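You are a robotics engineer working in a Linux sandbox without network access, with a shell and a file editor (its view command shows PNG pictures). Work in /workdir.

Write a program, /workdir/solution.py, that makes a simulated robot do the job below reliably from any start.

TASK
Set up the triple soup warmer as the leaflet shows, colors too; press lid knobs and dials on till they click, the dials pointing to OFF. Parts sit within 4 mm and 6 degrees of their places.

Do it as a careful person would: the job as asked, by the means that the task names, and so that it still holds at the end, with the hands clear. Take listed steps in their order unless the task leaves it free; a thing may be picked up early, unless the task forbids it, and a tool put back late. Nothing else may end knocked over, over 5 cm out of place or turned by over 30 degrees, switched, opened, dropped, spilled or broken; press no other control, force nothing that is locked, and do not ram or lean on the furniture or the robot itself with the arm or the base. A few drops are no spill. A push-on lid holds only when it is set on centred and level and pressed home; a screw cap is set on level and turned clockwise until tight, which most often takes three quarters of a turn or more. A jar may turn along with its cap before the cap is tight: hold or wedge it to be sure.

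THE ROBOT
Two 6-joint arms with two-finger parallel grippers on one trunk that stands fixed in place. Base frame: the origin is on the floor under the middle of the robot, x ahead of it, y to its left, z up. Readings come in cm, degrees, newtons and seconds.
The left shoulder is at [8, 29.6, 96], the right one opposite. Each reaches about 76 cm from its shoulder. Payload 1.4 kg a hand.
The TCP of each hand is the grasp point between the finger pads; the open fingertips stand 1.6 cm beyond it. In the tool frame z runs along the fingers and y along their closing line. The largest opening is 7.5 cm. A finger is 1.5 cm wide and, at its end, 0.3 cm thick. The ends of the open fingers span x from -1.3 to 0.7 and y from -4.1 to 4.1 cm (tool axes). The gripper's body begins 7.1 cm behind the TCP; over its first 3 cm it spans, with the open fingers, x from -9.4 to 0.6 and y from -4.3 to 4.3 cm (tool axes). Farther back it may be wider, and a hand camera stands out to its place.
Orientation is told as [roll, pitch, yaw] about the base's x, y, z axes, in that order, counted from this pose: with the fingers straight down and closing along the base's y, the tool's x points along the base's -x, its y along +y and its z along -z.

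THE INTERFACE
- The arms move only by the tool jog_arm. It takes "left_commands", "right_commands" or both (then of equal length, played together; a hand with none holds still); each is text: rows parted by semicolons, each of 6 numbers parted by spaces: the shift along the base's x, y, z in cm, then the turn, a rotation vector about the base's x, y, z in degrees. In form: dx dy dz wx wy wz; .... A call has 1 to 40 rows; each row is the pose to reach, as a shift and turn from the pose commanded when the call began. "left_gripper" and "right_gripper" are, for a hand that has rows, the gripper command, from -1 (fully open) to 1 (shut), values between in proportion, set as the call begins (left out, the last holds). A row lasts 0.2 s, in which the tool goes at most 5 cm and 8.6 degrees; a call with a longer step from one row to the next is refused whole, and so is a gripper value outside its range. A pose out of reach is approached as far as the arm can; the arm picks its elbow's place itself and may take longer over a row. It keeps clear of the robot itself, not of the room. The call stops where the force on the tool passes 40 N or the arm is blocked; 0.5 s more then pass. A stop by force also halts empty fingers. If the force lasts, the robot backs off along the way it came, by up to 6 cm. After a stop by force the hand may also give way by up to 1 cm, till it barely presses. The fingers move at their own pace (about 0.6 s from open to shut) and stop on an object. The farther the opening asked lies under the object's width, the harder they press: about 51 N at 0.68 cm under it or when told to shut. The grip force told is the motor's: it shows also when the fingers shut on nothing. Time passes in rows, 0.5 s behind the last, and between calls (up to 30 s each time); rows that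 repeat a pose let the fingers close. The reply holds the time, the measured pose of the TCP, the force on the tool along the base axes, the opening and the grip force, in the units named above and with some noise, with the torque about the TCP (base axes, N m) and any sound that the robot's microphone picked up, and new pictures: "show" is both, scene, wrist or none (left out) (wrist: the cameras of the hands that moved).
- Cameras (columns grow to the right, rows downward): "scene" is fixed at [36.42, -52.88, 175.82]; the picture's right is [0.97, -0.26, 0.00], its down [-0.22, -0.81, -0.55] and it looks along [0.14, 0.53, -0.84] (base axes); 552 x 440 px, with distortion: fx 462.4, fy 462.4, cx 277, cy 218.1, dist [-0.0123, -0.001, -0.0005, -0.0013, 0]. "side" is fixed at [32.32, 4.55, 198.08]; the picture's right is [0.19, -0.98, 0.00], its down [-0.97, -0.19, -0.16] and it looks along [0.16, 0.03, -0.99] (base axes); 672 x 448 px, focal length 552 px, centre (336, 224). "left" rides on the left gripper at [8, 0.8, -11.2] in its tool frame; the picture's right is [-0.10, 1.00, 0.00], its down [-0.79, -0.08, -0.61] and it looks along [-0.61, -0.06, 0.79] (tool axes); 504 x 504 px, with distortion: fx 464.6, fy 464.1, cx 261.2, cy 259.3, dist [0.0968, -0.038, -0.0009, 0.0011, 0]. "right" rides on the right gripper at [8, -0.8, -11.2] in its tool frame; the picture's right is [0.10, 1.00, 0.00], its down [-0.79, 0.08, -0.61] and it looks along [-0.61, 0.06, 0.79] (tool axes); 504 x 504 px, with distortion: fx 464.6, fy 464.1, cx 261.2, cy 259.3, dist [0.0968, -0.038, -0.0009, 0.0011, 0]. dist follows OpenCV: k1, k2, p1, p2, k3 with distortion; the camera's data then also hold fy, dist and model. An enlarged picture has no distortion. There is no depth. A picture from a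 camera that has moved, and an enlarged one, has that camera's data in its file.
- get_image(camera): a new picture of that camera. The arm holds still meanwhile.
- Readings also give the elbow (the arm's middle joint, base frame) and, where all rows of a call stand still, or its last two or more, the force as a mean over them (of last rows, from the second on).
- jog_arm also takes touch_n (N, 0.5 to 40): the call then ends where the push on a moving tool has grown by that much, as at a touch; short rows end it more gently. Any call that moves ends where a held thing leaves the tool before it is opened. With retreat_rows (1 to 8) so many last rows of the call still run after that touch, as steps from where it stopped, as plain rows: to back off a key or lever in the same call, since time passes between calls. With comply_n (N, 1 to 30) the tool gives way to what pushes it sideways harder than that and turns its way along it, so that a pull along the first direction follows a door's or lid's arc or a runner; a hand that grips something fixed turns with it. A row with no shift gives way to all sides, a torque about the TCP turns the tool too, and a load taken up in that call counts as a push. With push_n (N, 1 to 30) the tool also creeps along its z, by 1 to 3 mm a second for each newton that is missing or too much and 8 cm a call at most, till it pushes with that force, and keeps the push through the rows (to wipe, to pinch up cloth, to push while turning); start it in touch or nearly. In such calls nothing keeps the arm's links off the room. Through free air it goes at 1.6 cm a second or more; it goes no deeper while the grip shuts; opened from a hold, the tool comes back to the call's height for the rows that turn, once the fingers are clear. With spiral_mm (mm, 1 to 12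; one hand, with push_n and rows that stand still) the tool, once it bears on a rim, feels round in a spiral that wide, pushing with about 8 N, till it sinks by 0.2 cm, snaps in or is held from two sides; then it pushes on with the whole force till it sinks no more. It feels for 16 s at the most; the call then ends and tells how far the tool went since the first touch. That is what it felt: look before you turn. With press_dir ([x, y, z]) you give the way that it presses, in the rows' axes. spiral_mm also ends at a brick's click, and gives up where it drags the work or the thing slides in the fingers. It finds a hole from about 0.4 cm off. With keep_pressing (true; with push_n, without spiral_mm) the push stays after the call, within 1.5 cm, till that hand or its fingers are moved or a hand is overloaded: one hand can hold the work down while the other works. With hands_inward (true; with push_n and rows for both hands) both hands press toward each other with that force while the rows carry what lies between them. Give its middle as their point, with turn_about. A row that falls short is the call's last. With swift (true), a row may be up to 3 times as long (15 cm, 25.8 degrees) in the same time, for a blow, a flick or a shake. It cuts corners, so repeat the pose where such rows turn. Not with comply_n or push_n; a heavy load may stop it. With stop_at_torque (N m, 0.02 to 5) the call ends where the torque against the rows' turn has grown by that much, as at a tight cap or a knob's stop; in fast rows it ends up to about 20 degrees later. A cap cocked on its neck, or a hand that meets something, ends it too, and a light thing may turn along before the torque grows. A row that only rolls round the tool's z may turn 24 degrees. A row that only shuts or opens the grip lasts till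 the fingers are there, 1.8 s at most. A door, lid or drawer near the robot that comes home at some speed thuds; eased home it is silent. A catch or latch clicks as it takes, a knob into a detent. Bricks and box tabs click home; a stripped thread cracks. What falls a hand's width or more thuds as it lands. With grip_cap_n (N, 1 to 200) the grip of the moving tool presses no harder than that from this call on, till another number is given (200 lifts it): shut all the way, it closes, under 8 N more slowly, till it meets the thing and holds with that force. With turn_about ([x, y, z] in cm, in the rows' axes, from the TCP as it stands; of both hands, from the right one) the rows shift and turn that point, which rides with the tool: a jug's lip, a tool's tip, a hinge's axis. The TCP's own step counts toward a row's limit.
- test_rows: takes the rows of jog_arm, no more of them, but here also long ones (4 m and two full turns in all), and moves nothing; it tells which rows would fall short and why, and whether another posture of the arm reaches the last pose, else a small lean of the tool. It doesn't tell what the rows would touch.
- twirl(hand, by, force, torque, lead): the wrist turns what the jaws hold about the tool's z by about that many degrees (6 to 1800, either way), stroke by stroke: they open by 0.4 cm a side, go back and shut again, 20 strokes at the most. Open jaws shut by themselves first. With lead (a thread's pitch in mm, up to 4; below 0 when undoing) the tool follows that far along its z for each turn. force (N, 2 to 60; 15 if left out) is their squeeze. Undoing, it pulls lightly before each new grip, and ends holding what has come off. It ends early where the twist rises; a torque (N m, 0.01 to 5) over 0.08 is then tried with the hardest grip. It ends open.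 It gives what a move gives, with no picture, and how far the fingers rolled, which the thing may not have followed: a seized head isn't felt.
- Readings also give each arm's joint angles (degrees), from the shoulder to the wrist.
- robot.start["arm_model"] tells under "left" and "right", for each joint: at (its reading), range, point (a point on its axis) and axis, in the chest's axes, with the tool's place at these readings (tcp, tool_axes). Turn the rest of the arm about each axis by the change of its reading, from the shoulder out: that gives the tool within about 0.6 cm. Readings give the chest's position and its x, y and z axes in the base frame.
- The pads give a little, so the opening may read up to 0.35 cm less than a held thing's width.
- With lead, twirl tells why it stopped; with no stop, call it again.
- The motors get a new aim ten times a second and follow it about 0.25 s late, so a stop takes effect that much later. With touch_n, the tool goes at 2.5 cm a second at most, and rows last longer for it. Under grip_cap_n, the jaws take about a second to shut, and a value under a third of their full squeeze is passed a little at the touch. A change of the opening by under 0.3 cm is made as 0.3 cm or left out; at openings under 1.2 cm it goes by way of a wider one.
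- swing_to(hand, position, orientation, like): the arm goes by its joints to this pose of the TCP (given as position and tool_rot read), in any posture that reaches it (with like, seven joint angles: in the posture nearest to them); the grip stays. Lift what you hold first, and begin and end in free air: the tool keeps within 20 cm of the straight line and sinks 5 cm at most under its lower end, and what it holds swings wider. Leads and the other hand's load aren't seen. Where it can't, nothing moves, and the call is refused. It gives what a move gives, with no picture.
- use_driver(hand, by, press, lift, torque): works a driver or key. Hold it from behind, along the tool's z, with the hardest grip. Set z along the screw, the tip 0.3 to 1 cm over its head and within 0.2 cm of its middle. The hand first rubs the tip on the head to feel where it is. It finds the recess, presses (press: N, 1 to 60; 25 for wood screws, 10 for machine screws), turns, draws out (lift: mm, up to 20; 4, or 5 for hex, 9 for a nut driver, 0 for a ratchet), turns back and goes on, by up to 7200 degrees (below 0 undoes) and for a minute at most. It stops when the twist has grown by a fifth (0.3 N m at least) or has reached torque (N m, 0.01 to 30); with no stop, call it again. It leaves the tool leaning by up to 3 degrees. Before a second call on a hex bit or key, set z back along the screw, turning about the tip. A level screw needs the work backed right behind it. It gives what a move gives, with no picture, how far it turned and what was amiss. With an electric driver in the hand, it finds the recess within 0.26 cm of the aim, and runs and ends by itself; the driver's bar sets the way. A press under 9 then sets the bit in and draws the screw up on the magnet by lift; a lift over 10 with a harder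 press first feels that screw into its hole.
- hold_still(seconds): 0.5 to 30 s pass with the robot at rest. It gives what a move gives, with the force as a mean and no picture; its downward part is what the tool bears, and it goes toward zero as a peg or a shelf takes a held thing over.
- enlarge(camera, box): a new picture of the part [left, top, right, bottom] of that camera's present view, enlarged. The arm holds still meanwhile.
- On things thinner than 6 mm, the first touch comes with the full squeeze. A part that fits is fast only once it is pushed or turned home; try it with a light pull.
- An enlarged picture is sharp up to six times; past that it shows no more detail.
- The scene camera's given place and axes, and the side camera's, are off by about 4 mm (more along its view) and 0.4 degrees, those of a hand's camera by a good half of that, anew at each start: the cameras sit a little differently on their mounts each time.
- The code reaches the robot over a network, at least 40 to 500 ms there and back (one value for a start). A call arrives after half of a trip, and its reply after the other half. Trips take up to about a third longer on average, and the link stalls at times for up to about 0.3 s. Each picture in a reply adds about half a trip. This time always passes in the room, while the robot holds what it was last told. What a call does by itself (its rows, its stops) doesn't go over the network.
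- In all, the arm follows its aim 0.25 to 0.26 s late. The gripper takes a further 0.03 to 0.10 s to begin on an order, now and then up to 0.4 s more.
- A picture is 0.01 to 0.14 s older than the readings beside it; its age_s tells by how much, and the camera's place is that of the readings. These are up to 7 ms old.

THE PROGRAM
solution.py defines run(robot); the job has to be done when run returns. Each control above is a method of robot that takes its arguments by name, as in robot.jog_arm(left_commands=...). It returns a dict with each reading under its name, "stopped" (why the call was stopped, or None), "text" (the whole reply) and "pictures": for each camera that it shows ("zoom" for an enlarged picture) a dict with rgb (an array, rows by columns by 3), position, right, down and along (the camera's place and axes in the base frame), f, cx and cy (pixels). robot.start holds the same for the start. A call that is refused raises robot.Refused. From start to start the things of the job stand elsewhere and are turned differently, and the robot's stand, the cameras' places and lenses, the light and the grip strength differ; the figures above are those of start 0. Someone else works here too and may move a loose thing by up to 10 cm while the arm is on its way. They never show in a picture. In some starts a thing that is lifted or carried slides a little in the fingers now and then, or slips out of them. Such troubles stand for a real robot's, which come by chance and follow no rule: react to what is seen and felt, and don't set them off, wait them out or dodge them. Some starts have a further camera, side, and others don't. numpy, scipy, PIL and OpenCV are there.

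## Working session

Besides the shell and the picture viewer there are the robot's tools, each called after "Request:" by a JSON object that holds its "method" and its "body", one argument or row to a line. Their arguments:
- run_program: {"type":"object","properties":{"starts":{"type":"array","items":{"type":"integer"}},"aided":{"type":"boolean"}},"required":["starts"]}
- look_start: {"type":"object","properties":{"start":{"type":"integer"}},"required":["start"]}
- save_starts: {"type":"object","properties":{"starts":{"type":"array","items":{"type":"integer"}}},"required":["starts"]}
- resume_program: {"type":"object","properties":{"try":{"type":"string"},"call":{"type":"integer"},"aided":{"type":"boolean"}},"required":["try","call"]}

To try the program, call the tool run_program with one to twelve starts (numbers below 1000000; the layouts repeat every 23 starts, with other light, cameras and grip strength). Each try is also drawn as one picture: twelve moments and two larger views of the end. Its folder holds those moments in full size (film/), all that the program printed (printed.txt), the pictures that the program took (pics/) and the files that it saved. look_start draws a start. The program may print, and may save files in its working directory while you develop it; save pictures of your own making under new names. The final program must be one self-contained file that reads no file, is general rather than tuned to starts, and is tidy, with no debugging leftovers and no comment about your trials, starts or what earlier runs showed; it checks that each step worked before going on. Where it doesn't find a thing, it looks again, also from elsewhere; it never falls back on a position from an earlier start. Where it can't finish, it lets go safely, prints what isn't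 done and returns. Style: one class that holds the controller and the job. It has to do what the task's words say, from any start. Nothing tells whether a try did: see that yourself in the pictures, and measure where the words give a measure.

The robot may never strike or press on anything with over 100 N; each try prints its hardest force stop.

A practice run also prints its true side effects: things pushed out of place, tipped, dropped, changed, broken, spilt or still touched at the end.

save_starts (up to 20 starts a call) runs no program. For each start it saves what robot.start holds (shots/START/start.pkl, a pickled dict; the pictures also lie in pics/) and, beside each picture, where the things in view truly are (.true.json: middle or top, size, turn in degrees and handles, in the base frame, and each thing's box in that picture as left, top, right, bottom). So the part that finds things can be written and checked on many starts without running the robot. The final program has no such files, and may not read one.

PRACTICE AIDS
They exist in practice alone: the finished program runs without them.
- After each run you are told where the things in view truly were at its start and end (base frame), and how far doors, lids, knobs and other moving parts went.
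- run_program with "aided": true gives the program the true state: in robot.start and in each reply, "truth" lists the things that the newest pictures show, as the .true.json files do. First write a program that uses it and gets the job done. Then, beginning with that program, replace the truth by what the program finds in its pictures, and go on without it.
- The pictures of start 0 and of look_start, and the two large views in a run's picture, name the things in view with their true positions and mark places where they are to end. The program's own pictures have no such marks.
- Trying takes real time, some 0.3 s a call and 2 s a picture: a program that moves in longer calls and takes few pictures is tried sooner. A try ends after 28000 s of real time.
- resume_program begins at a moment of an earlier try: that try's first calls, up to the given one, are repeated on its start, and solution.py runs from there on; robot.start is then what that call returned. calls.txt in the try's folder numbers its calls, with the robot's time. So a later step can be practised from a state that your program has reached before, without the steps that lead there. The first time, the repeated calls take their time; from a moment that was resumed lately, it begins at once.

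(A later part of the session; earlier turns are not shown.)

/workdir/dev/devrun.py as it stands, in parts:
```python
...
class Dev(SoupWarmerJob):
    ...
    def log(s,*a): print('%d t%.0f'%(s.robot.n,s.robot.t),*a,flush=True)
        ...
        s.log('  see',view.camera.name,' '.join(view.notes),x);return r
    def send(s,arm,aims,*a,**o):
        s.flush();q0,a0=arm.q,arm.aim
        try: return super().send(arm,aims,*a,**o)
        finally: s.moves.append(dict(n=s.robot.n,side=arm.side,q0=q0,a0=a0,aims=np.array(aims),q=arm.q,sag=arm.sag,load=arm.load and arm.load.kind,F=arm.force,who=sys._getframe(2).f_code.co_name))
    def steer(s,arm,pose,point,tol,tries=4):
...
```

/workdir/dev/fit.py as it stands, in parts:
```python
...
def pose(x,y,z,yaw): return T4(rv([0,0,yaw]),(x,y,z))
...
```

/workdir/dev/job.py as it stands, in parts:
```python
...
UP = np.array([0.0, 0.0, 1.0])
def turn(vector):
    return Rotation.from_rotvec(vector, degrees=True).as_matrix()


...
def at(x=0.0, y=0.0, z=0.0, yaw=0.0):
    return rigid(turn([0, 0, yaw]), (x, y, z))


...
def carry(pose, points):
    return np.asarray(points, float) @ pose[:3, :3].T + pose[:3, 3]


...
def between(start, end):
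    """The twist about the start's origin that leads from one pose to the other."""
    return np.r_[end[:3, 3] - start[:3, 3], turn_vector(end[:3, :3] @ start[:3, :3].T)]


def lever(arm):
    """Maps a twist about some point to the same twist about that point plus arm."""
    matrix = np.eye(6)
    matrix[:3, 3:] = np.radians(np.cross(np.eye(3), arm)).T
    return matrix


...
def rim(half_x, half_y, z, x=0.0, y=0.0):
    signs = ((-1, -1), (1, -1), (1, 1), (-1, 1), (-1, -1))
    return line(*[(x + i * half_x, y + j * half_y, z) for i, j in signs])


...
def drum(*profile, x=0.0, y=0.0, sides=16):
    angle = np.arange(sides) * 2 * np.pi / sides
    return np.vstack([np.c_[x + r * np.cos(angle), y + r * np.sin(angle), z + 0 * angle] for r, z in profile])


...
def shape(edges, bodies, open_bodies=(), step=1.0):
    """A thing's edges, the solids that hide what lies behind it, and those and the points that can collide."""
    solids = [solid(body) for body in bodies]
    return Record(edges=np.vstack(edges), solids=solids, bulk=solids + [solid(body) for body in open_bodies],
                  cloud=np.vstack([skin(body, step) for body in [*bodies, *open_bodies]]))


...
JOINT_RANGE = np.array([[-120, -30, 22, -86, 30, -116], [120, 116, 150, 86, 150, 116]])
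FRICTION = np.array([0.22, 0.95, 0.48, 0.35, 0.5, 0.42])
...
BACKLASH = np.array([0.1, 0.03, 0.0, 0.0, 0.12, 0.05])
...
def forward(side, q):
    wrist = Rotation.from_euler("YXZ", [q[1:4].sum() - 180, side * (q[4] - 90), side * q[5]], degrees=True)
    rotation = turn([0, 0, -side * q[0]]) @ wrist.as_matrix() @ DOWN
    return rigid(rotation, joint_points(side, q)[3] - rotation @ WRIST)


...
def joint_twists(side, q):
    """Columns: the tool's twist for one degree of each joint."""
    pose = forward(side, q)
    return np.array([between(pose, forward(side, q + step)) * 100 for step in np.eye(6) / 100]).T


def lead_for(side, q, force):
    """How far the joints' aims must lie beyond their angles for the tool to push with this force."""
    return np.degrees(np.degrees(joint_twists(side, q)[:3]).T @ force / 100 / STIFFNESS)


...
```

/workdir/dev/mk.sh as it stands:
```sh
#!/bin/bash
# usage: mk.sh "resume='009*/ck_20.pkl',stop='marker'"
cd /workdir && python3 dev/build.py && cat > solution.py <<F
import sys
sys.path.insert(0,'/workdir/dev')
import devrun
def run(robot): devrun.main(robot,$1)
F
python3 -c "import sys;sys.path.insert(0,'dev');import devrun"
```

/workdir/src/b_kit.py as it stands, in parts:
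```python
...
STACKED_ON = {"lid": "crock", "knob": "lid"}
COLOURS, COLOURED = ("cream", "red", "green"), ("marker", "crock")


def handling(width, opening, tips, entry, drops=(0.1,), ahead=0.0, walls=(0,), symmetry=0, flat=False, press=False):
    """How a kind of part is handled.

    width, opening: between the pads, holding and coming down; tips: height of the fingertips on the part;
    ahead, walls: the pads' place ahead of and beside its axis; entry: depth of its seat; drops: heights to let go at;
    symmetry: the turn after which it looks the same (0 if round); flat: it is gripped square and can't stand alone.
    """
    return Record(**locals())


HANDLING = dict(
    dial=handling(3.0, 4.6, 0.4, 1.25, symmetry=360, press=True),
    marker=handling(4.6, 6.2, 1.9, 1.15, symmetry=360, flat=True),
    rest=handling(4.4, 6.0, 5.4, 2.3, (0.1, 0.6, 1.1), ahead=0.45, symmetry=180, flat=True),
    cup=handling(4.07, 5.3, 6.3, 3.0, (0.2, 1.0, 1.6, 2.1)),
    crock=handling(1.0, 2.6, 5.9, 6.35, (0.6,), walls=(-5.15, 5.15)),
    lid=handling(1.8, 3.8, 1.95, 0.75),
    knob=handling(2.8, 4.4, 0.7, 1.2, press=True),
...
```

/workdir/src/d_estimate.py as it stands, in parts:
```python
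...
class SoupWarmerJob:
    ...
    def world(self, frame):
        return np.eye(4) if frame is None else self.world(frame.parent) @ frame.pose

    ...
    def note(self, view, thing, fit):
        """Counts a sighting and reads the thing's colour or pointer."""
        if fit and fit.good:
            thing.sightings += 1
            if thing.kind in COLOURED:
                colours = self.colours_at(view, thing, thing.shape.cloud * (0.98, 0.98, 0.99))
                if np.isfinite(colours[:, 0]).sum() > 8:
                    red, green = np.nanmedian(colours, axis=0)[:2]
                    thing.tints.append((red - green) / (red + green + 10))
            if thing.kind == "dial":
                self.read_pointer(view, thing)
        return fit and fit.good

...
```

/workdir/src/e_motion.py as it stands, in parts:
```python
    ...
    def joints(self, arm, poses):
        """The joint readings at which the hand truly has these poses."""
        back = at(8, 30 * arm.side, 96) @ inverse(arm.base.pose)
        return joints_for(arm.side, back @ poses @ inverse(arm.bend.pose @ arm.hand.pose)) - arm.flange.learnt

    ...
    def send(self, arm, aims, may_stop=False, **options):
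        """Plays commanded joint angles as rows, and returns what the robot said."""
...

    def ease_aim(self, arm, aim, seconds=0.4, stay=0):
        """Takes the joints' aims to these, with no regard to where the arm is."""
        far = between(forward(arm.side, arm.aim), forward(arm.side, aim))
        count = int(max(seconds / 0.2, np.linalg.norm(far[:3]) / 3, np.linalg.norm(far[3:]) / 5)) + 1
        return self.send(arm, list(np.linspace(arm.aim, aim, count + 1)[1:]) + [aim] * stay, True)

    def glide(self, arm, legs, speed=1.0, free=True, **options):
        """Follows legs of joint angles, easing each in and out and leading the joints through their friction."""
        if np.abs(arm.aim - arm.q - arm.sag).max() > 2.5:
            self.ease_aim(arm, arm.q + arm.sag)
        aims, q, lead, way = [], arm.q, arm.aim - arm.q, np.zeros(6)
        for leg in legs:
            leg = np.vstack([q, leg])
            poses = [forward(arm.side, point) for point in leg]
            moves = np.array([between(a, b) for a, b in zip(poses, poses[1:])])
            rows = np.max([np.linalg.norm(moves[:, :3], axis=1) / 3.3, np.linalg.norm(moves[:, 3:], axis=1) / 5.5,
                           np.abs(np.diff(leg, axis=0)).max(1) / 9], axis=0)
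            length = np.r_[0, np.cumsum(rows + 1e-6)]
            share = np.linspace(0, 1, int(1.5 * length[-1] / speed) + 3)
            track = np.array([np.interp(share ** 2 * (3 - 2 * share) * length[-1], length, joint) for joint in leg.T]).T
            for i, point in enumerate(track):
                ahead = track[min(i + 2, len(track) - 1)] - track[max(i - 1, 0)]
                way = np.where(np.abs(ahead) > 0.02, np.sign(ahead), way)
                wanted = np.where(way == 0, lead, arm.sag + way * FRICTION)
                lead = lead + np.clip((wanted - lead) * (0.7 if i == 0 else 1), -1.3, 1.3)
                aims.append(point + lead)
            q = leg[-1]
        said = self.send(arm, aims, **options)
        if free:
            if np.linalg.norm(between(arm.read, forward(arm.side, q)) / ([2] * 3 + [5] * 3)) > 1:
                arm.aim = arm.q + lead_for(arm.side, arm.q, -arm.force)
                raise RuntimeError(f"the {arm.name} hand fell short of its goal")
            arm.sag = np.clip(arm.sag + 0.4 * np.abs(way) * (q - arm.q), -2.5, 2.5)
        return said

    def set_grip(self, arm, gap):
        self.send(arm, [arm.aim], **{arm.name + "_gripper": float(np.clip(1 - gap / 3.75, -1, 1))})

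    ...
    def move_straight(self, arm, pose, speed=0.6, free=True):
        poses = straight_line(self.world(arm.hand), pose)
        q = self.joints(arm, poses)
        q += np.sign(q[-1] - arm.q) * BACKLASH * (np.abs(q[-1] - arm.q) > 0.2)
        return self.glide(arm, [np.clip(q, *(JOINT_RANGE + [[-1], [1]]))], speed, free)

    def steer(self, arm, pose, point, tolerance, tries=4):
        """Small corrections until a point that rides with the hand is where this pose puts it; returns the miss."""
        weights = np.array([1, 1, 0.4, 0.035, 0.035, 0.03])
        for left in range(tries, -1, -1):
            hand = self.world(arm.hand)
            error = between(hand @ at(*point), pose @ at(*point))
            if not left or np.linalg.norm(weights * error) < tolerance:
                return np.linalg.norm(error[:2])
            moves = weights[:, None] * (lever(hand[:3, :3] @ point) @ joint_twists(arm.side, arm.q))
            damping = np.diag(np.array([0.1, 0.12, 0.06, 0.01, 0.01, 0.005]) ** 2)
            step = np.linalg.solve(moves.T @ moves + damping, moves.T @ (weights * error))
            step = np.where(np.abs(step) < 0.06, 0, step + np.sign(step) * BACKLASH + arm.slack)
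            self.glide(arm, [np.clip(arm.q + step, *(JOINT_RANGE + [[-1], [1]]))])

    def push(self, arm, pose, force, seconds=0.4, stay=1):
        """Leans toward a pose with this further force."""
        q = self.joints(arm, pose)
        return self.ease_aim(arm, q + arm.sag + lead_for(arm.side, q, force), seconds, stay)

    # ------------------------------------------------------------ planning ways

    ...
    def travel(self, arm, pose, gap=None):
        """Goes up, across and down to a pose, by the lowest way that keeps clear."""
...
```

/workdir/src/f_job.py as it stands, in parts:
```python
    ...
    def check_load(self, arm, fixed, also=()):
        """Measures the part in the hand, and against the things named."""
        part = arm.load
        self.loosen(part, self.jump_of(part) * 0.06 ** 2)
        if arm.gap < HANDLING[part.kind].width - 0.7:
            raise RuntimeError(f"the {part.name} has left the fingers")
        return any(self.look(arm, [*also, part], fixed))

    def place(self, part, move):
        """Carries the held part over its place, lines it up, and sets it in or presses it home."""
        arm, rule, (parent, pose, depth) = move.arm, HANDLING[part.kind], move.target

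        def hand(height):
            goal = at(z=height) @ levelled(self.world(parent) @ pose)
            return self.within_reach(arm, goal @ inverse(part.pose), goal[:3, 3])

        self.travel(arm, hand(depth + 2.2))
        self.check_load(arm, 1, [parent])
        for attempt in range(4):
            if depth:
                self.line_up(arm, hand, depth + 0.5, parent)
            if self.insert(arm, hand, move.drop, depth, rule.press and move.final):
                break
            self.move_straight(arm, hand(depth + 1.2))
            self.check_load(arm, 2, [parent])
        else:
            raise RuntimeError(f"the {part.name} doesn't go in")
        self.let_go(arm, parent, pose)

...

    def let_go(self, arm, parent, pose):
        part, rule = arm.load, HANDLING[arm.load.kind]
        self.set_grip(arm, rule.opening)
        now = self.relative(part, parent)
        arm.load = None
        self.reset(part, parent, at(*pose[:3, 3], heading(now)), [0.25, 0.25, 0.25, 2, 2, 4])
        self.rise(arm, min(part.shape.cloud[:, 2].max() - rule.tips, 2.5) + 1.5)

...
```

Request:
{"method": "run_program", "body": {
  "starts": [0]
}}

```text
start 0: the program ran to its end; ended at 105 s after 131 calls; force stops 0; side effects: none; picture: runs/014_start0/film.png
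truly, at the start (base frame, cm): warmer base middle [64.3, 18.0, 77.6], turned -90.0 degrees; small cream crock middle [63.9, 49.6, 78.4], turned -88.0 degrees; small crock lid middle [63.7, -13.2, 76.8], turned -90.0 degrees; lid rest middle [46.1, 35.9, 78.9], turned -88.0 degrees; potato soup marker middle [47.0, 0.9, 76.7], turned -88.0 degrees; small red crock middle [49.1, 62.8, 78.4], turned -88.0 degrees; small crock lid middle [49.3, -26.8, 76.8], turned -90.0 degrees; lid rest middle [46.3, 28.9, 78.9], turned -88.0 degrees; chili soup marker middle [46.6, 14.9, 76.7], turned -88.0 degrees; small green crock middle [63.5, 63.2, 78.4], turned -88.0 degrees; small crock lid middle [63.7, -26.8, 76.8], turned -90.0 degrees; lid rest middle [46.5, 21.9, 78.9], turned -88.0 degrees; pea soup marker middle [46.8, 7.9, 76.7], turned -88.0 degrees; steel spoon cup middle [49.5, 49.3, 78.8], turned -88.0 degrees; black lid knob middle [52.0, -9.0, 76.0], turned -90.0 degrees; white heat dial middle [46.0, -9.0, 75.7], turned -65.0 degrees
truly, at the end (base frame, cm): warmer base middle [64.3, 18.0, 77.6], turned -90.0 degrees; small cream crock middle [63.9, 49.6, 78.4], turned -88.0 degrees; small crock lid middle [63.7, -13.2, 76.8], turned -90.0 degrees; lid rest middle [46.1, 35.9, 78.9], turned -88.0 degrees; potato soup marker middle [47.0, 0.9, 76.7], turned -88.0 degrees; small red crock middle [49.1, 62.8, 78.4], turned -88.0 degrees; small crock lid middle [49.3, -26.8, 76.8], turned -90.0 degrees; lid rest middle [46.3, 28.9, 78.9], turned -88.0 degrees; chili soup marker middle [46.6, 14.9, 76.7], turned -88.0 degrees; small green crock middle [63.5, 63.2, 78.4], turned -88.0 degrees; small crock lid middle [63.7, -26.8, 76.8], turned -90.0 degrees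; lid rest middle [46.5, 21.9, 78.9], turned -88.0 degrees; pea soup marker middle [46.8, 7.9, 76.7], turned -88.0 degrees; steel spoon cup middle [49.5, 49.3, 78.8], turned -88.0 degrees; black lid knob middle [52.0, -9.0, 76.0], turned -90.0 degrees; white heat dial middle [46.0, -9.0, 75.7], turned -65.0 degrees
5 0.1 [0.  0.  0.  0.3 0.4 0.4 0.4 0.6 0.6 0.9 0.9 0.9 1.  1.  1.2 1.3 1.6 1.6 1.6 2.  2.  2. ]
1 0.03 [0.   0.01 0.02 0.07 0.07 0.1  0.1  0.14 0.14 0.14 0.16 0.16 0.35 0.35 0.39 0.4  0.4  0.52 0.52 0.52 0.56 0.61]
3 0.1 [0.6 0.5 0.5 0.5 0.5 0.5 1.1 1.1 1.1 1.1 1.1 1.6 1.6 1.6 1.6 1.6 1.6 2.1 2.1 2.1 2.1 2.1]
0 0.03 [0.   0.06 0.07 0.07 0.12 0.25 0.26 0.26 0.26 0.27 0.27 0.27 0.35 0.35 0.43 0.48 0.48 0.48 0.5  0.5  0.51 0.59]
5 0.7 [ 0.3 -0.1  0.  -0.2 -0.1  0.   0.  -0.2 -0.2 -0.2 -0.1  0. ]
1 0.23 [-0.03 -0.09 -0.07 -0.04 -0.04 -0.1  -0.09 -0.11 -0.13 -0.1  -0.1  -0.11]
```

```bash
cd /workdir
python3 - <<'E'
p='src/f_job.py';s=open(p).read()
a=s.index('        self.travel(arm, hand(depth + 2.2))');b=s.index('    def let_go(')
s=s[:a]+'''        self.travel(arm, hand(depth + 2.4))
        self.check_load(arm, 1, [parent])
        chances = np.exp(-(MISSES ** 2).sum(1) / (2 * 0.22 ** 2))
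        for attempt in range(10):
            shift = MISSES[np.argmax(CATCHES @ chances)] * (attempt > 0)
            if depth:
                self.move_straight(arm, at(*shift) @ hand(depth + 1.0))
                self.check_load(arm, 2 if attempt % 3 == 0 else 0, [parent])
                self.steer(arm, at(*shift) @ hand(depth + 0.45), part.pose[:3, 3], 0.1, 5)
            seated = at(*shift) @ hand(0 if rule.press else move.drop)
            if self.lower(arm, seated, depth):
                break
            miss = self.offset(arm, hand(0))[:2]
            chances *= 1 - 0.85 * np.exp(-((MISSES - miss) ** 2).sum(1) / (2 * 0.16 ** 2))
        else:
            raise RuntimeError(f"the {part.name} doesn't go in")
        snapped = rule.press and move.final and self.press(arm, seated)
        self.let_go(arm, parent, pose)
        return snapped

    def offset(self, arm, pose):
        """Where the held part's foot is, from where it would be with the hand at this pose."""
        return self.world(arm.load)[:3, 3] - carry(pose, arm.load.pose[:3, 3])

    def lower(self, arm, pose, depth):
        """Lowers the held part into its seat, stirring it under a light push if it catches on the rim."""
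        self.move_straight(arm, pose, 0.3, free=False)
        allowed = min(0.3 + 0.1 * depth, 0.6) + 0.3 * HANDLING[arm.load.kind].press
        for stir in (0, 3):
            if self.offset(arm, pose)[2] > allowed:
                circle = [turn([0, 0, angle]) @ (stir, 0, -5) for angle in range(0, 405, 45) if stir]
                self.push(arm, pose, [*circle, -3 * UP])
        return self.offset(arm, pose)[2] <= allowed

    def press(self, arm, pose):
        """Pushes down harder and harder until it snaps."""
        snapped = any("snap" in self.push(arm, pose, [-force * UP] * 2) for force in (18, 24, 30))
        self.push(arm, pose, [-1 * UP])
        return snapped

'''+s[b:]
open(p,'w').write(s)

p='src/e_motion.py';s=open(p).read()
a=s.index('    def ease_aim(');b=s.index('    def glide(')
s=s[:a]+'''    def ease_aim(self, arm, *aims):
        """Takes the joints' aims through these, with no regard to where the arm is."""
        rows = []
        for start, end in zip([arm.aim, *aims], aims):
            far = between(forward(arm.side, start), forward(arm.side, end))
            count = int(max(np.linalg.norm(far[:3]) / 3, np.linalg.norm(far[3:]) / 5)) + 1
            rows += list(np.linspace(start, end, count + 1)[1:])
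        return self.send(arm, rows + rows[-1:], may_stop=True)

    def holding_lead(self, arm, q):
        """How far the aims must lie beyond the joints to bear the arm's and the load's weight."""
        return arm.sag + (lead_for(arm.side, q, HANDLING[arm.load.kind].weight * UP) if arm.load else 0)

'''+s[b:]
s=s.replace('''        if np.abs(arm.aim - arm.q - arm.sag).max() > 2.5:
            self.ease_aim(arm, arm.q + arm.sag)
''','')
s=s.replace('''                wanted = np.where(way == 0, lead, arm.sag + way * FRICTION)
                lead = lead + np.clip((wanted - lead) * (0.7 if i == 0 else 1), -1.3, 1.3)
''','''                middle = self.holding_lead(arm, point)
                change = np.where(way == 0, np.clip(lead - middle, -FRICTION / 2, FRICTION / 2), way * FRICTION) + middle - lead
                lead = lead + change * min(0.7 if i == 0 else 1, 1.3 / (np.abs(change[:3]).max() + 1e-6),
                                           2.5 / (np.abs(change[3:]).max() + 1e-6))
''')
s=s.replace("said = self.send(arm, aims, **options)","said = self.send(arm, aims + aims[-1:], **options)")
s=s.replace('''                arm.aim = arm.q + lead_for(arm.side, arm.q, -arm.force)
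                raise RuntimeError(f"the {arm.name} hand fell short of its goal")
            arm.sag = np.clip(arm.sag + 0.4 * np.abs(way) * (q - arm.q), -2.5, 2.5)''','''                raise RuntimeError(f"the {arm.name} hand fell short of its goal")
            arm.sag = np.clip(arm.sag + 0.2 * np.abs(way) * (q - arm.q), -2.5, 2.5)''')
a=s.index('        weights = np.array([1, 1, 0.4');b=s.index('    # ------------------------------------------------------------ planning ways')
s=s[:a]+'''        weights, leeway = np.array([1, 1, 0.5, 0.035, 0.035, 0.03]), np.array([0, 0, 0.12, 0.6, 0.6, 0.6])
        for done in range(tries + 1):
            hand = self.world(arm.hand)
            error = between(hand @ at(*point), pose @ at(*point))
            error -= np.clip(error, -leeway, leeway)
            if done == tries or np.linalg.norm(weights * error) < tolerance * (1 + 0.25 * done):
                return np.linalg.norm(error[:2])
            moves = weights[:, None] * (lever(hand[:3, :3] @ point) @ joint_twists(arm.side, arm.q))
            damping = np.diag(np.array([0.1, 0.12, 0.08, 0.01, 0.01, 0.005]) ** 2)
            step = np.linalg.solve(moves.T @ moves + damping, moves.T @ (weights * error))
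            step = np.where(np.abs(step) < 0.06, 0, step + np.sign(step) * BACKLASH + arm.slack)
            self.glide(arm, [np.clip(arm.q + step, *(JOINT_RANGE + [[-1], [1]]))])

    def push(self, arm, pose, forces):
        """Leans toward a pose with each of these further forces in turn."""
        q = self.joints(arm, pose)
        return self.ease_aim(arm, *[q + self.holding_lead(arm, q) + lead_for(arm.side, q, force) for force in forces])

'''+s[b:]
open(p,'w').write(s)

p='src/b_kit.py';s=open(p).read()
s=s.replace('COLOURS, COLOURED = ("cream", "red", "green"), ("marker", "crock")','''COLOURS = ("cream", "red", "green")
COLOURED = dict(marker=np.array([(x, y, z) for x, z in ((-0.3, 3.4), (0, 3.82), (0.3, 3.4)) for y in np.linspace(-1.9, 1.9, 12)]),
                crock=drum((5.15, 7.2), (5.68, 6.75)))

# The offsets at which a seat may lie from where it is believed to be, and which of them a try at each would catch.
MISSES = np.mgrid[-0.6:0.61:0.05, -0.6:0.61:0.05].reshape(2, -1).T
CATCHES = np.linalg.norm(MISSES[:, None] - MISSES, axis=2) < 0.17''')
s=s.replace("def handling(width, opening, tips, entry, drops=(0.1,), ahead=0.0, walls=(0,), symmetry=0, flat=False, press=False):","def handling(width, opening, tips, entry, drops=(0.1,), ahead=0.0, walls=(0,), weight=0.1, symmetry=0, flat=False,\n             press=False):")
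s=s.replace("walls=(-5.15, 5.15))","walls=(-5.15, 5.15), weight=2.5)").replace("lid=handling(1.8, 3.8, 1.95, 0.75)","lid=handling(1.8, 3.8, 1.95, 0.75, weight=0.8)").replace("(0.2, 1.0, 1.6, 2.1))","(0.2, 1.0, 1.6, 2.1), weight=0.5)")
open(p,'w').write(s)
p='src/d_estimate.py';s=open(p).read()
s=s.replace("thing.shape.cloud * (0.98, 0.98, 0.99)","COLOURED[thing.kind]")
open(p,'w').write(s)
p='dev/devrun.py';s=open(p).read()
a=s.index('    def push(');b=s.index('    def set_grip(')
s=s[:a]+'''    def push(s,arm,pose,forces):
        r=super().push(arm,pose,forces);s.log('  push',np.array(forces[0]),len(forces),'F',arm.force,'off',s.offset(arm,pose) if arm.load else between(pose,s.world(arm.hand)));return r
    def lower(s,arm,pose,depth):
        s.log('  lower from',s.offset(arm,pose));r=super().lower(arm,pose,depth);s.log('  lower',r,'off',between(pose@arm.load.pose,s.world(arm.load)),'F',arm.force);return r
'''+s[b:]
s=s.replace("def send(s,arm,aims,*a,**o):","def send(s,arm,aims,*a,**o):").replace("sag=arm.sag,load","sag=s.holding_lead(arm,arm.q),load")
open(p,'w').write(s)
E
dev/mk.sh ""
```

```text
(no output)
```

Request:
{"method": "run_program", "body": {
  "starts": [0]
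}}

```text
start 0: the program ran to its end; ended at 1333 s after 899 calls; force stops 0; side effects: none; picture: runs/015_start0/film.png
truly, at the start (base frame, cm): warmer base middle [64.3, 18.0, 77.6], turned -90.0 degrees; small cream crock middle [63.9, 49.6, 78.4], turned -88.0 degrees; small crock lid middle [63.7, -13.2, 76.8], turned -90.0 degrees; lid rest middle [46.1, 35.9, 78.9], turned -88.0 degrees; potato soup marker middle [47.0, 0.9, 76.7], turned -88.0 degrees; small red crock middle [49.1, 62.8, 78.4], turned -88.0 degrees; small crock lid middle [49.3, -26.8, 76.8], turned -90.0 degrees; lid rest middle [46.3, 28.9, 78.9], turned -88.0 degrees; chili soup marker middle [46.6, 14.9, 76.7], turned -88.0 degrees; small green crock middle [63.5, 63.2, 78.4], turned -88.0 degrees; small crock lid middle [63.7, -26.8, 76.8], turned -90.0 degrees; lid rest middle [46.5, 21.9, 78.9], turned -88.0 degrees; pea soup marker middle [46.8, 7.9, 76.7], turned -88.0 degrees; steel spoon cup middle [49.5, 49.3, 78.8], turned -88.0 degrees; black lid knob middle [52.0, -9.0, 76.0], turned -90.0 degrees; white heat dial middle [46.0, -9.0, 75.7], turned -65.0 degrees
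truly, at the end (base frame, cm): warmer base middle [64.3, 18.0, 77.6], turned -90.0 degrees; small cream crock middle [64.7, 31.7, 79.2], turned -111.0 degrees; small crock lid middle [63.7, -13.2, 76.8], turned -90.0 degrees; lid rest middle [46.1, 35.9, 78.9], turned -89.0 degrees; potato soup marker middle [55.1, 34.7, 79.5], turned -90.0 degrees; small red crock middle [64.7, 18.1, 79.2], turned -146.0 degrees; small crock lid middle [49.3, -26.8, 76.8], turned -90.0 degrees; lid rest middle [75.9, 31.5, 74.9], turned -84.0 degrees; chili soup marker middle [55.1, 21.2, 79.5], turned -90.0 degrees; small green crock middle [64.6, 4.3, 79.2], turned -113.0 degrees; small crock lid middle [63.7, -26.8, 76.8], turned -90.0 degrees; lid rest middle [71.8, 18.0, 83.1], turned -90.0 degrees; pea soup marker middle [55.1, 7.7, 79.5], turned -90.0 degrees; steel spoon cup middle [73.7, 11.3, 80.5], turned -113.0 degrees; black lid knob middle [52.0, -9.0, 76.0], turned -90.0 degrees; white heat dial middle [55.2, 14.6, 78.5], turned -90.0 degrees
95  0.25 82.4 ] final
873 t1294   see left li74 wa93 li77 cr90 | green crock [-0.16 -13.72 1.62 | -0.1 0.1 -48.5] sd[0.03 0.03 0.03]
874 t1296   steer 1 [-0.16  0.29 -0.6  -0.52  1.23  0.39] -> [ 0.01 -0.08 -0.11 -1.2   0.53  0.03]
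876 t1298   see left wa89 li78 li78 di100 cr86 | green crock [-0.17 -13.71 1.62 | -0.1 0.2 -48.5] sd[0.03 0.02 0.02]
878 t1301   steer 2 [-0.05  0.12 -0.71 -0.12  0.52  0.35] -> [-0.11 -0.01 -0.21 -0.46  0.85  0.3 ]
879 t1302   grip 0 -> 1.08
881 t1305   see left li85 li82 wa88 cr57 | green crock [4.96 4.82 6.06 | 18.1 -137.5 -9.5] sd[0.13 0.05 0.08] inhand [4.96 4.82 6.06 | 18.1 -137.5 -9.5]
882 t1305   see scene wa82 cu99 di80 di83 ma90 ma49 cr76 | green crock [4.99 4.82 6.03 | 18.2 -137.4 -9.4] sd[0.1  0.05 0.07] inhand [4.99 4.82 6.03 | 18.2 -137.4 -9.4]
884 t1308   see left li85 li77 wa95 cr52 | green crock [-0.10 -13.65 9.07 | -0.5 0.6 -48.3] sd[0.06 0.04 0.05] inhand [5.00 4.81 6.02 | 18.1 -137.4 -9.5]
885 t1308   see scene cu99 di82 di86 ma87 ma56 wa83 cr79 | green crock [-0.11 -13.66 9.05 | -0.5 0.6 -48.3] sd[0.03 0.03 0.04] inhand [5.00 4.81 6.01 | 18.1 -137.3 -9.5]
887 t1311   see left li80 li81 wa90 cr59 | green crock [-0.42 -13.38 7.75 | -0.3 1.1 -48.1] sd[0.07 0.04 0.05] inhand [5.02 4.81 5.99 | 18.1 -137.3 -9.5]
888 t1311   see scene cu96 di79 di86 ma90 ma55 re67 wa80 cr79 | green crock [-0.41 -13.39 7.72 | -0.3 1.1 -48.1] sd[0.03 0.02 0.04] inhand [5.03 4.80 6.00 | 18.0 -137.3 -9.5]
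889 t1311   see side cr87 li100 re67 cu88 di89 di12! wa79 cr74 | green crock [-0.42 -13.41 7.73 | -0.3 1.1 -48.1] sd[0.03 0.02 0.04] inhand [5.02 4.80 6.00 | 18.0 -137.3 -9.5]
892 t1317   steer 3 [ 0.42 -0.09 -0.06 -0.16 -1.09  0.08] -> [-0.06  0.14 -0.11  0.11 -0.4   0.19]
892 t1317   lower from [ 0.06 -0.14  6.31]
893 t1320   lower True off [ 0.09 -0.24  0.46 -0.39  0.03  0.1 ] F [ 0.7  0.2 -3.1]
894 t1321   grip 2.6 -> 2.58
896 t1323   see left li76 wa72 cr88 | green crock [0.16 -13.77 1.55 | 0.2 0.2 -49.8] sd[0.18 0.09 0.09]
897 t1323   see scene di77 ma87 cu93 di64 wa90 cr76 | green crock [0.03 -13.70 1.60 | -0.2 0.0 -49.7] sd[0.06 0.04 0.05]
898 t1323   see side cr87 li100 re49 di86 cu93 di27! wa82 cr69 | green crock [0.04 -13.72 1.60 | -0.2 -0.0 -49.6] sd[0.05 0.03 0.04]
898 t1323 NOT SEATED green crock [0.04 -0.22 0.73 | -0.2 -0.0 -49.6]
899 t1333 END real 1909 cpu 334 joint offsets [array([ 0.15,  1.29, -0.18,  0.62,  0.41,  5.86]), array([ 0.13,  1.05, -0.47,  3.4 ,  1.35, -1.22])]
warmer [64.19 17.78 73.99 | -0.0 -0.0 0.0]
```

View /workdir/runs/015_start0/film.png

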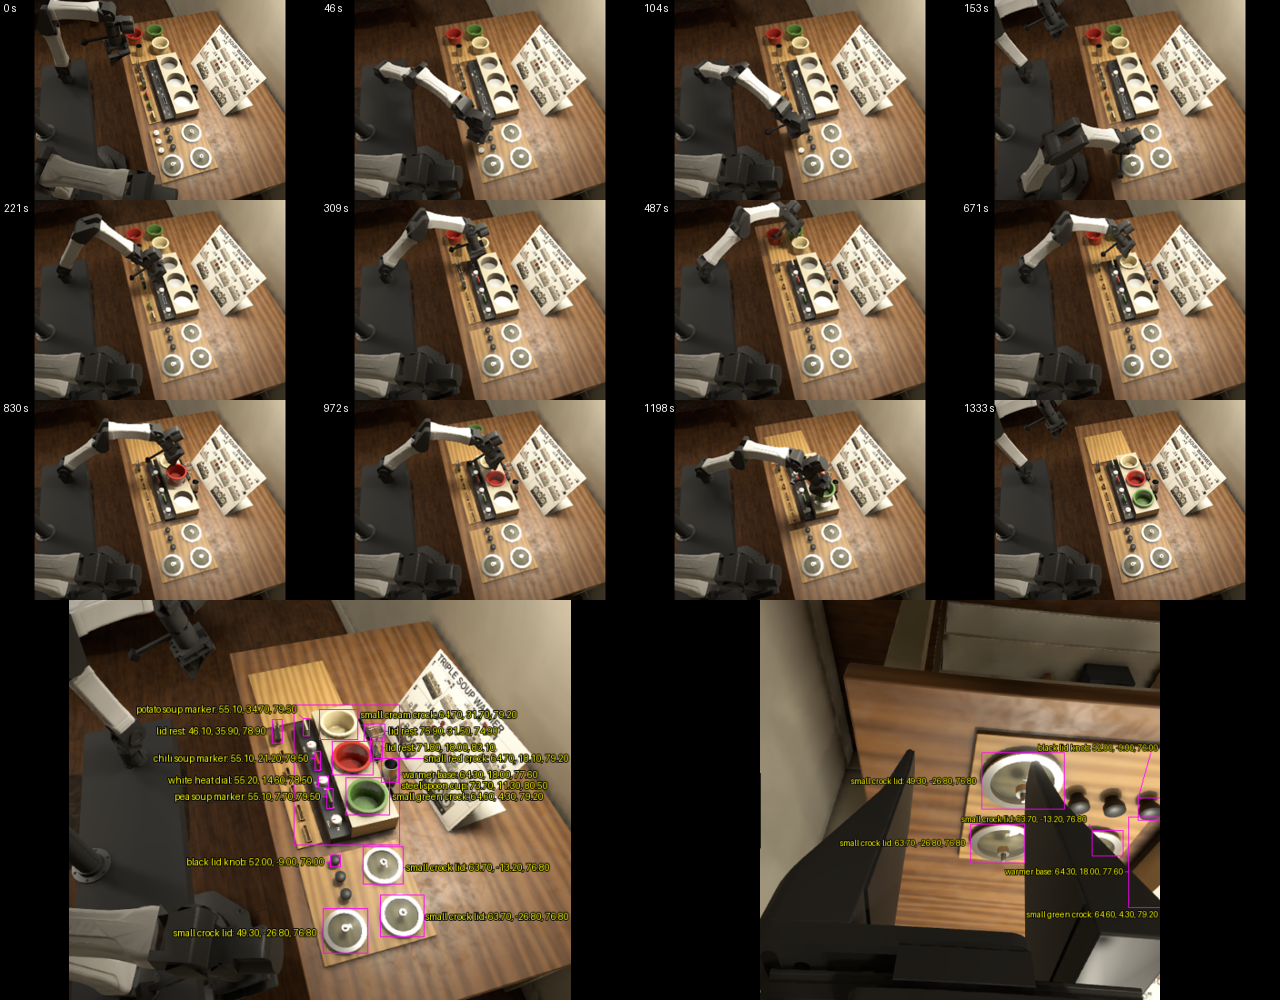

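```bash
cd /workdir; grep -v "  see \|steer" runs/015_start0/printed.txt | cut -c1-170 | head -190
```

```text
3 t5 board warmer True [65.00 17.95 74.00 | 0.0 0.0 -0.3] wa77
3 t5 board crock tray True [57.21 56.74 74.00 | -0.0 0.0 1.7] cr61 cr63 cr69 cu78
3 t5 board lid tray True [57.01 -19.82 74.00 | -0.0 -0.0 -0.1] li94 li94 li97 di60 di64 di68
6 t12 board rack True [46.75 18.69 74.00 | -0.0 0.0 1.3] wa80 li78 ra47 re70 re61 ma76 ma94 ma81
18 t27 CHECKPOINT dial real 35 cpu 10
18 t27 PICK dial [45.81 -13.72 74.80 | -0.1 -0.0 -38.4] left cost 2.7 tilt 26 az -46->-8 drop 0.1 to [54.54 28.23 79.73] final
29 t59   grip 0 -> 2.91
39 t78   lower from [-0.01  0.02  1.53]
40 t80   lower True off [ 0.04 -0.04  0.12 -0.02 -0.08  0.05] F [-0.5  0.6  2.7]
    TEXT 41 heard: snap
41 t82   push [ -0.  -0. -18.] 2 F [ 0.2  0.3 16.8] off [-0.39 -0.05 -0.35]
42 t84   push [-0. -0. -1.] 1 F [-1.4 -0.6  2.5] off [ 0.02 -0.05 -0.04]
43 t84   grip 4.6 -> 4.59
46 t86 SEATED dial [-0.01 0.02 0.02 | -0.0 0.2 -0.3]
46 t86 CHECKPOINT dial real 132 cpu 23
46 t86 PICK dial [45.75 -9.01 74.80 | 0.3 0.4 25.9] left cost 3.7 tilt 26 az 2->-24 drop 0.1 to [54.46 14.79 79.72] final
53 t105   grip 0 -> 2.82
62 t120   lower from [0.04 0.01 2.01]
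64 t123   push [-0. -0. -3.] 1 F [0.  0.6 1.2] off [-0.08  0.11  0.43]
64 t123   lower True off [-0.08  0.11  0.43  0.18  0.36 -0.03] F [0.  0.6 1.2]
    TEXT 65 heard: snap
65 t124   push [ -0.  -0. -18.] 2 F [ 0.4  0.3 16. ] off [-0.41  0.2  -0.35]
66 t126   push [-0. -0. -1.] 1 F [-1.3  1.1  1.2] off [-0.01  0.05 -0.  ]
67 t127   grip 4.6 -> 4.62
70 t129 SEATED dial [-0.00 0.03 0.03 | 0.1 0.3 -0.6]
70 t129 CHECKPOINT dial real 182 cpu 32
70 t129 PICK dial [45.78 -18.62 74.81 | 0.0 0.0 69.4] right cost 4.3 tilt 26 az 69->0 drop 0.1 to [54.47  1.07 79.72] final
80 t153   grip 0 -> 2.94
88 t171   lower from [-0.07  0.02  1.71]
89 t172   lower True off [-0.17 -0.01  0.36 -0.27 -0.04  0.45] F [0.  0.3 0.7]
    TEXT 90 heard: snap
90 t174   push [ -0.  -0. -18.] 2 F [-0.6  0.3 15.3] off [-0.6  -0.18 -0.62]
91 t176   push [-0. -0. -1.] 1 F [-0.2  0.3 -0.1] off [-0.27 -0.   -0.  ]
92 t177   grip 4.6 -> 4.65
95 t178 SEATED dial [0.00 -0.00 0.02 | -0.0 0.3 0.5]
95 t178 CHECKPOINT marker real 235 cpu 39
95 t178 PICK red marker [46.20 14.81 74.80 | -0.1 -0.1 1.7] left cost 1.9 tilt 38 az 2->0 drop 0.1 to [54.08 21.29 81.16] final
102 t200   grip 0 -> 4.5
113 t215   lower from [ 0.06 -0.01  1.5 ]
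115 t218   push [-0. -0. -3.] 1 F [-1.7 -0.9  5.8] off [ 0.08 -0.08  0.79]
116 t221   push [ 3.  0. -5.] 10 F [-0.9  0.2  2.2] off [ 0.   -0.07 -0.16]
116 t221   lower True off [ 0.   -0.07 -0.16 -0.22 -0.03 -0.01] F [-0.9  0.2  2.2]
117 t222   grip 6.2 -> 6.21
120 t224 SEATED red marker [0.00 -0.15 0.01 | -0.0 -0.1 -0.1]
120 t224 CHECKPOINT marker real 284 cpu 47
120 t224 PICK green marker [46.40 7.82 74.81 | -0.1 -0.1 1.5] left cost 1.2 tilt 17 az 2->0 drop 0.1 to [54.29  7.78 81.21] final
126 t237   grip 0 -> 4.5
136 t249   lower from [-0.09  0.04  1.39]
138 t252   push [-0. -0. -3.] 1 F [-4.9  2.5  2.7] off [-0.1   0.07  0.87]
139 t255   push [ 3.  0. -5.] 10 F [ 2.3 -0.5  1. ] off [ 0.83 -0.25 -0.14]
139 t255   lower True off [ 0.83 -0.25 -0.14 -0.25 -1.47 -0.19] F [ 2.3 -0.5  1. ]
140 t256   grip 6.2 -> 6.21
143 t258 NOT SEATED green marker [0.97 0.01 0.04 | 0.5 -0.0 0.5]
143 t258 PICK green marker [55.62 7.80 77.63 | 0.5 -0.0 0.6] left cost 1.4 tilt 26 az 1->0 drop 0.1 to [54.19  7.79 81.21] final
149 t268   grip 0 -> 4.5
159 t278   lower from [ 0.   -0.07  1.76]
160 t280   lower True off [ 0.02 -0.06  0.17 -0.21 -0.14  0.02] F [-0.7  0.3  0.2]
161 t280   grip 6.2 -> 6.21
164 t282 SEATED green marker [0.00 -0.12 0.02 | 0.1 -0.0 0.3]
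164 t282 CHECKPOINT marker real 348 cpu 59
164 t282 PICK cream marker [46.55 0.82 74.83 | -0.1 0.1 1.6] left cost 1.2 tilt 14 az 2->0 drop 0.1 to [54.3  34.79 81.2 ] final
170 t294   grip 0 -> 4.5
184 t316   lower from [ 0.1  -0.    1.64]
186 t320   push [-0. -0. -3.] 1 F [-1.7 -0.6  5. ] off [ 0.11 -0.13  0.99]
187 t323   push [ 3.  0. -5.] 10 F [-0.8 -0.7  5.9] off [ 0.48 -0.1   1.05]
187 t323   lower False off [ 0.48 -0.1   1.05 -0.17 -1.22  0.17] F [-0.8 -0.7  5.9]
190 t327   lower from [-0.12 -0.    1.52]
192 t330   push [-0. -0. -3.] 1 F [ 0.4 -0.9  6.1] off [0.45 0.08 1.04]
193 t332   push [ 3.  0. -5.] 10 F [0.2 0.2 7.7] off [0.46 0.07 1.  ]
193 t332   lower False off [ 0.46  0.07  1.    0.17 -0.91 -0.09] F [0.2 0.2 7.7]
198 t339   lower from [-0.02 -0.04  1.49]
200 t341   push [-0. -0. -3.] 1 F [-0.6 -1.4  5.3] off [-0.09 -0.05  0.87]
201 t344   push [ 3.  0. -5.] 10 F [0.7 0.6 1.4] off [-0.19 -0.17  0.04]
201 t344   lower True off [-0.19 -0.17  0.04 -0.45  0.28  0.08] F [0.7 0.6 1.4]
202 t345   grip 6.2 -> 6.21
205 t347 SEATED cream marker [0.06 -0.21 -0.00 | 0.0 -0.2 0.4]
205 t347 CHECKPOINT rest real 424 cpu 66
205 t347 PICK rest [45.76 28.85 74.82 | -0.2 0.2 1.5] left cost 1.3 tilt 47 az 2->0 drop 0.1 to [71.06 31.42 85.81] final
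211 t361   grip 0 -> 4.14
223 t380   lower from [0.06 0.05 2.54]
225 t384   push [-0. -0. -3.] 1 F [-0.6 -1.   0.6] off [ 1.   -0.04  0.97]
226 t386   push [ 3.  0. -5.] 10 F [5.1 0.1 2.9] off [ 1.06 -0.14  0.02]
226 t386   lower True off [ 1.06 -0.14  0.02 -0.16 -2.12 -0.23] F [5.1 0.1 2.9]
227 t387   grip 6.0 -> 6.06
230 t389 NOT SEATED rest [0.00 0.00 -0.00 | 0.0 0.0 -0.2]
rest: I can't find the rest
rest: I can't find the rest
rest: I can't find the rest
rest: I can't find the rest
rest: I can't find the rest
rest: I can't find the rest
rest: I can't find the rest
230 t389 CHECKPOINT rest real 475 cpu 77
230 t389 PICK rest [45.99 21.83 74.83 | -0.1 0.1 1.6] left cost 1.6 tilt 50 az 2->0 drop 0.1 to [71.09 17.91 85.77] final
236 t405   grip 0 -> 4.14
246 t420   lower from [-0.06  0.09  2.69]
247 t423   lower True off [-0.04 -0.08  0.14 -0.14  0.15 -0.13] F [-0.4  0.1  0.5]
248 t424   grip 6.0 -> 5.94
251 t426 SEATED rest [0.09 0.15 0.02 | 0.1 0.1 0.1]
251 t426 CHECKPOINT rest real 525 cpu 85
rest: I can't find the rest
rest: I can't find the rest
rest: I can't find the rest
rest: I can't find the rest
rest: I can't find the rest
rest: I can't find the rest
rest: I can't find the rest
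rest: I can't find the rest
251 t426 CHECKPOINT cup real 525 cpu 85
251 t426 PICK cup [49.05 49.19 74.79 | -0.1 0.1 1.8] left cost 4.3 tilt 59 az 26->0 drop 1.0 to [72.49 11.15 83.97] final
257 t442   grip 0 -> 3.99
272 t470   lower from [-0.06  0.12  2.38]
273 t472   lower True off [ 0.06  0.09  0.22 -0.01 -0.    0.22] F [-1.2  0.6  0.1]
274 t473   grip 5.3 -> 5.31
277 t475 SEATED cup [0.07 0.11 0.06 | -0.0 0.1 -24.4]
277 t475 CHECKPOINT crock real 594 cpu 97
277 t475 PICK cream crock [63.52 49.67 74.81 | 0.1 -0.2 1.3] left cost 3.2 tilt 32 az 25->8 drop 0.6 to [62.92 36.45 82.46] final
283 t495   grip 0 -> 1.2
294 t516   lower from [-0.    0.12  6.15]
295 t519   lower True off [ 0.13  0.22  0.13  0.3  -0.26  0.18] F [ 1.9 -0.7 -0.5]
296 t520   grip 2.6 -> 2.61
300 t522 NOT SEATED cream crock [0.08 0.08 0.75 | 0.0 0.1 -16.3]
300 t522 PICK cream crock [64.26 31.47 75.61 | -0.0 0.0 -16.2] left cost 4.7 tilt 29 az 16->16 drop 0.6 to [62.28 36.2  82.47] final
307 t535   grip 0 -> 1.02
319 t555   lower from [0.05 0.03 6.12]
320 t558   lower True off [ 0.03  0.16  0.24  0.33 -0.03  0.1 ] F [ 0.3  0.  -2.4]
321 t559   grip 2.6 -> 2.61
325 t561 NOT SEATED cream crock [0.05 0.18 0.74 | -0.1 0.0 -7.4]
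325 t561 PICK cream crock [64.23 31.56 75.60 | -0.1 -0.0 -7.4] left cost 4.7 tilt 29 az 17->16 drop 0.6 to [62.29 36.19 82.47] final
332 t575   grip 0 -> 1.02
344 t592   lower from [0.05 0.02 6.24]
345 t595   lower True off [-0.04  0.2   0.14  0.46  0.07 -0.09] F [ 0.6 -0.3 -1.5]
346 t596   grip 2.6 -> 2.64
350 t597 NOT SEATED cream crock [-0.04 0.13 0.75 | -0.0 0.0 -7.9]
350 t597 PICK cream crock [64.15 31.51 75.61 | -0.0 0.0 -7.8] left cost 4.7 tilt 29 az 16->16 drop 0.6 to [62.28 36.19 82.47] final
357 t608   grip 0 -> 1.08
369 t623   lower from [0.03 0.1  6.16]
370 t626   lower True off [-0.04  0.19  0.16  0.28  0.08  0.17] F [ 1.1 -0.1 -2.3]
371 t627   grip 2.6 -> 2.55
375 t629 NOT SEATED cream crock [0.04 0.14 0.75 | 0.0 0.1 -8.2]
375 t629 PICK cream crock [64.22 31.52 75.61 | 0.0 0.1 -8.1] left cost 4.7 tilt 29 az 16->16 drop 0.6 to [62.28 36.18 82.47] final
382 t640   grip 0 -> 1.05
394 t655   lower from [ 0.11 -0.03  6.37]
395 t658   lower True off [-0.    0.16  0.11  0.32 -0.14 -0.12] F [-1.6 -0.8 -1.2]
396 t659   grip 2.6 -> 2.64
400 t661 NOT SEATED cream crock [-0.00 0.11 0.74 | -0.0 0.0 -2.2]
400 t661 PICK cream crock [64.17 31.49 75.60 | -0.0 0.0 -2.2] left cost 4.7 tilt 29 az 14->16 drop 0.6 to [62.28 36.19 82.47] final
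408 t673   grip 0 -> 1.02
423 t692   lower from [-0.17  0.05  6.19]
424 t695   lower True off [ 0.04  0.03  0.17  0.23 -0.1  -0.15] F [ 0.1  0.5 -0.9]
425 t696   grip 2.6 -> 2.61
429 t698 NOT SEATED cream crock [0.02 0.07 0.75 | 0.0 0.1 0.4]
429 t698 PICK cream crock [64.20 31.45 75.61 | 0.0 0.1 0.4] left cost 4.7 tilt 29 az 16->16 drop 0.6 to [62.28 36.19 82.47] final
436 t709   grip 0 -> 1.05
448 t723   lower from [0.1  0.08 6.17]
449 t726   lower True off [ 0.02  0.1   0.13  0.47  0.08 -0.14] F [ 1.   0.4 -1.8]
450 t727   grip 2.6 -> 2.64
454 t729 NOT SEATED cream crock [0.02 0.11 0.74 | 0.0 0.0 -0.1]
454 t729 PICK cream crock [64.20 31.48 75.60 | -0.0 0.0 -0.0] left cost 4.7 tilt 29 az 16->16 drop 0.6 to [62.28 36.19 82.47] final
460 t738   grip 0 -> 1.14
472 t752   lower from [-0.06  0.1   5.98]
473 t755   lower True off [0.12 0.17 0.14 0.39 0.06 0.19] F [ 0.6 -0.3 -2. ]
474 t756   grip 2.6 -> 2.61
478 t758 NOT SEATED cream crock [0.10 0.19 0.75 | 0.0 0.1 2.7]
478 t758 CHECKPOINT crock real 991 cpu 186
478 t758 PICK red crock [48.70 62.82 74.81 | -0.1 0.1 2.1] left cost 3.2 tilt 32 az 42->0 drop 0.6 to [63.66 23.03 82.46] final
486 t776   grip 0 -> 1.14
499 t797   lower from [0.01 0.02 5.83]
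500 t801   lower True off [-0.17  0.01  0.06  0.11  0.26 -0.05] F [ 0.7 -0.1 -2.4]
501 t801   grip 2.6 -> 2.64
505 t803 NOT SEATED red crock [-0.12 -0.08 0.75 | -0.1 0.0 -40.2]
505 t803 PICK red crock [64.07 17.79 75.61 | -0.1 0.0 -40.1] left cost 4.7 tilt 32 az -0->0 drop 0.6 to [63.66 23.02 82.46] final
512 t815   grip 0 -> 1.17
525 t830   lower from [-0.07  0.07  6.23]
526 t833   lower True off [-0.1   0.07  0.12  0.2   0.33  0.22] F [-0.6  1.  -1.1]
527 t834   grip 2.6 -> 2.55
531 t836 NOT SEATED red crock [-0.00 -0.09 0.76 | -0.1 0.0 -39.6]
531 t836 PICK red crock [64.19 17.78 75.61 | -0.1 0.0 -39.5] left cost 4.7 tilt 32 az 0->0 drop 0.6 to [63.66 23.01 82.46] final
537 t847   grip 0 -> 1.2
549 t862   lower from [0.02 0.12 6.25]
550 t865   lower True off [ 0.06 -0.01  0.07  0.3   0.11 -0.12] F [-3.5  0.5 -1.8]
551 t866   grip 2.6 -> 2.58
555 t868 NOT SEATED red crock [0.12 0.05 0.77 | -0.2 0.0 -40.4]
555 t868 PICK red crock [64.31 17.91 75.62 | -0.2 0.0 -40.3] left cost 4.7 tilt 32 az -0->0 drop 0.6 to [63.66 23.01 82.46] final
562 t880   grip 0 -> 1.2
573 t894   lower from [0.02 0.05 6.08]
574 t897   lower True off [-0.11  0.11  0.19  0.16  0.19 -0.13] F [ 0.1 -0.2 -2.5]
575 t898   grip 2.6 -> 2.58
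579 t900 NOT SEATED red crock [0.04 0.13 0.75 | -0.2 -0.0 -39.1]
579 t900 PICK red crock [64.23 18.00 75.61 | -0.2 -0.0 -39.0] left cost 4.8 tilt 32 az 1->0 drop 0.6 to [63.66 23.01 82.46] final
```

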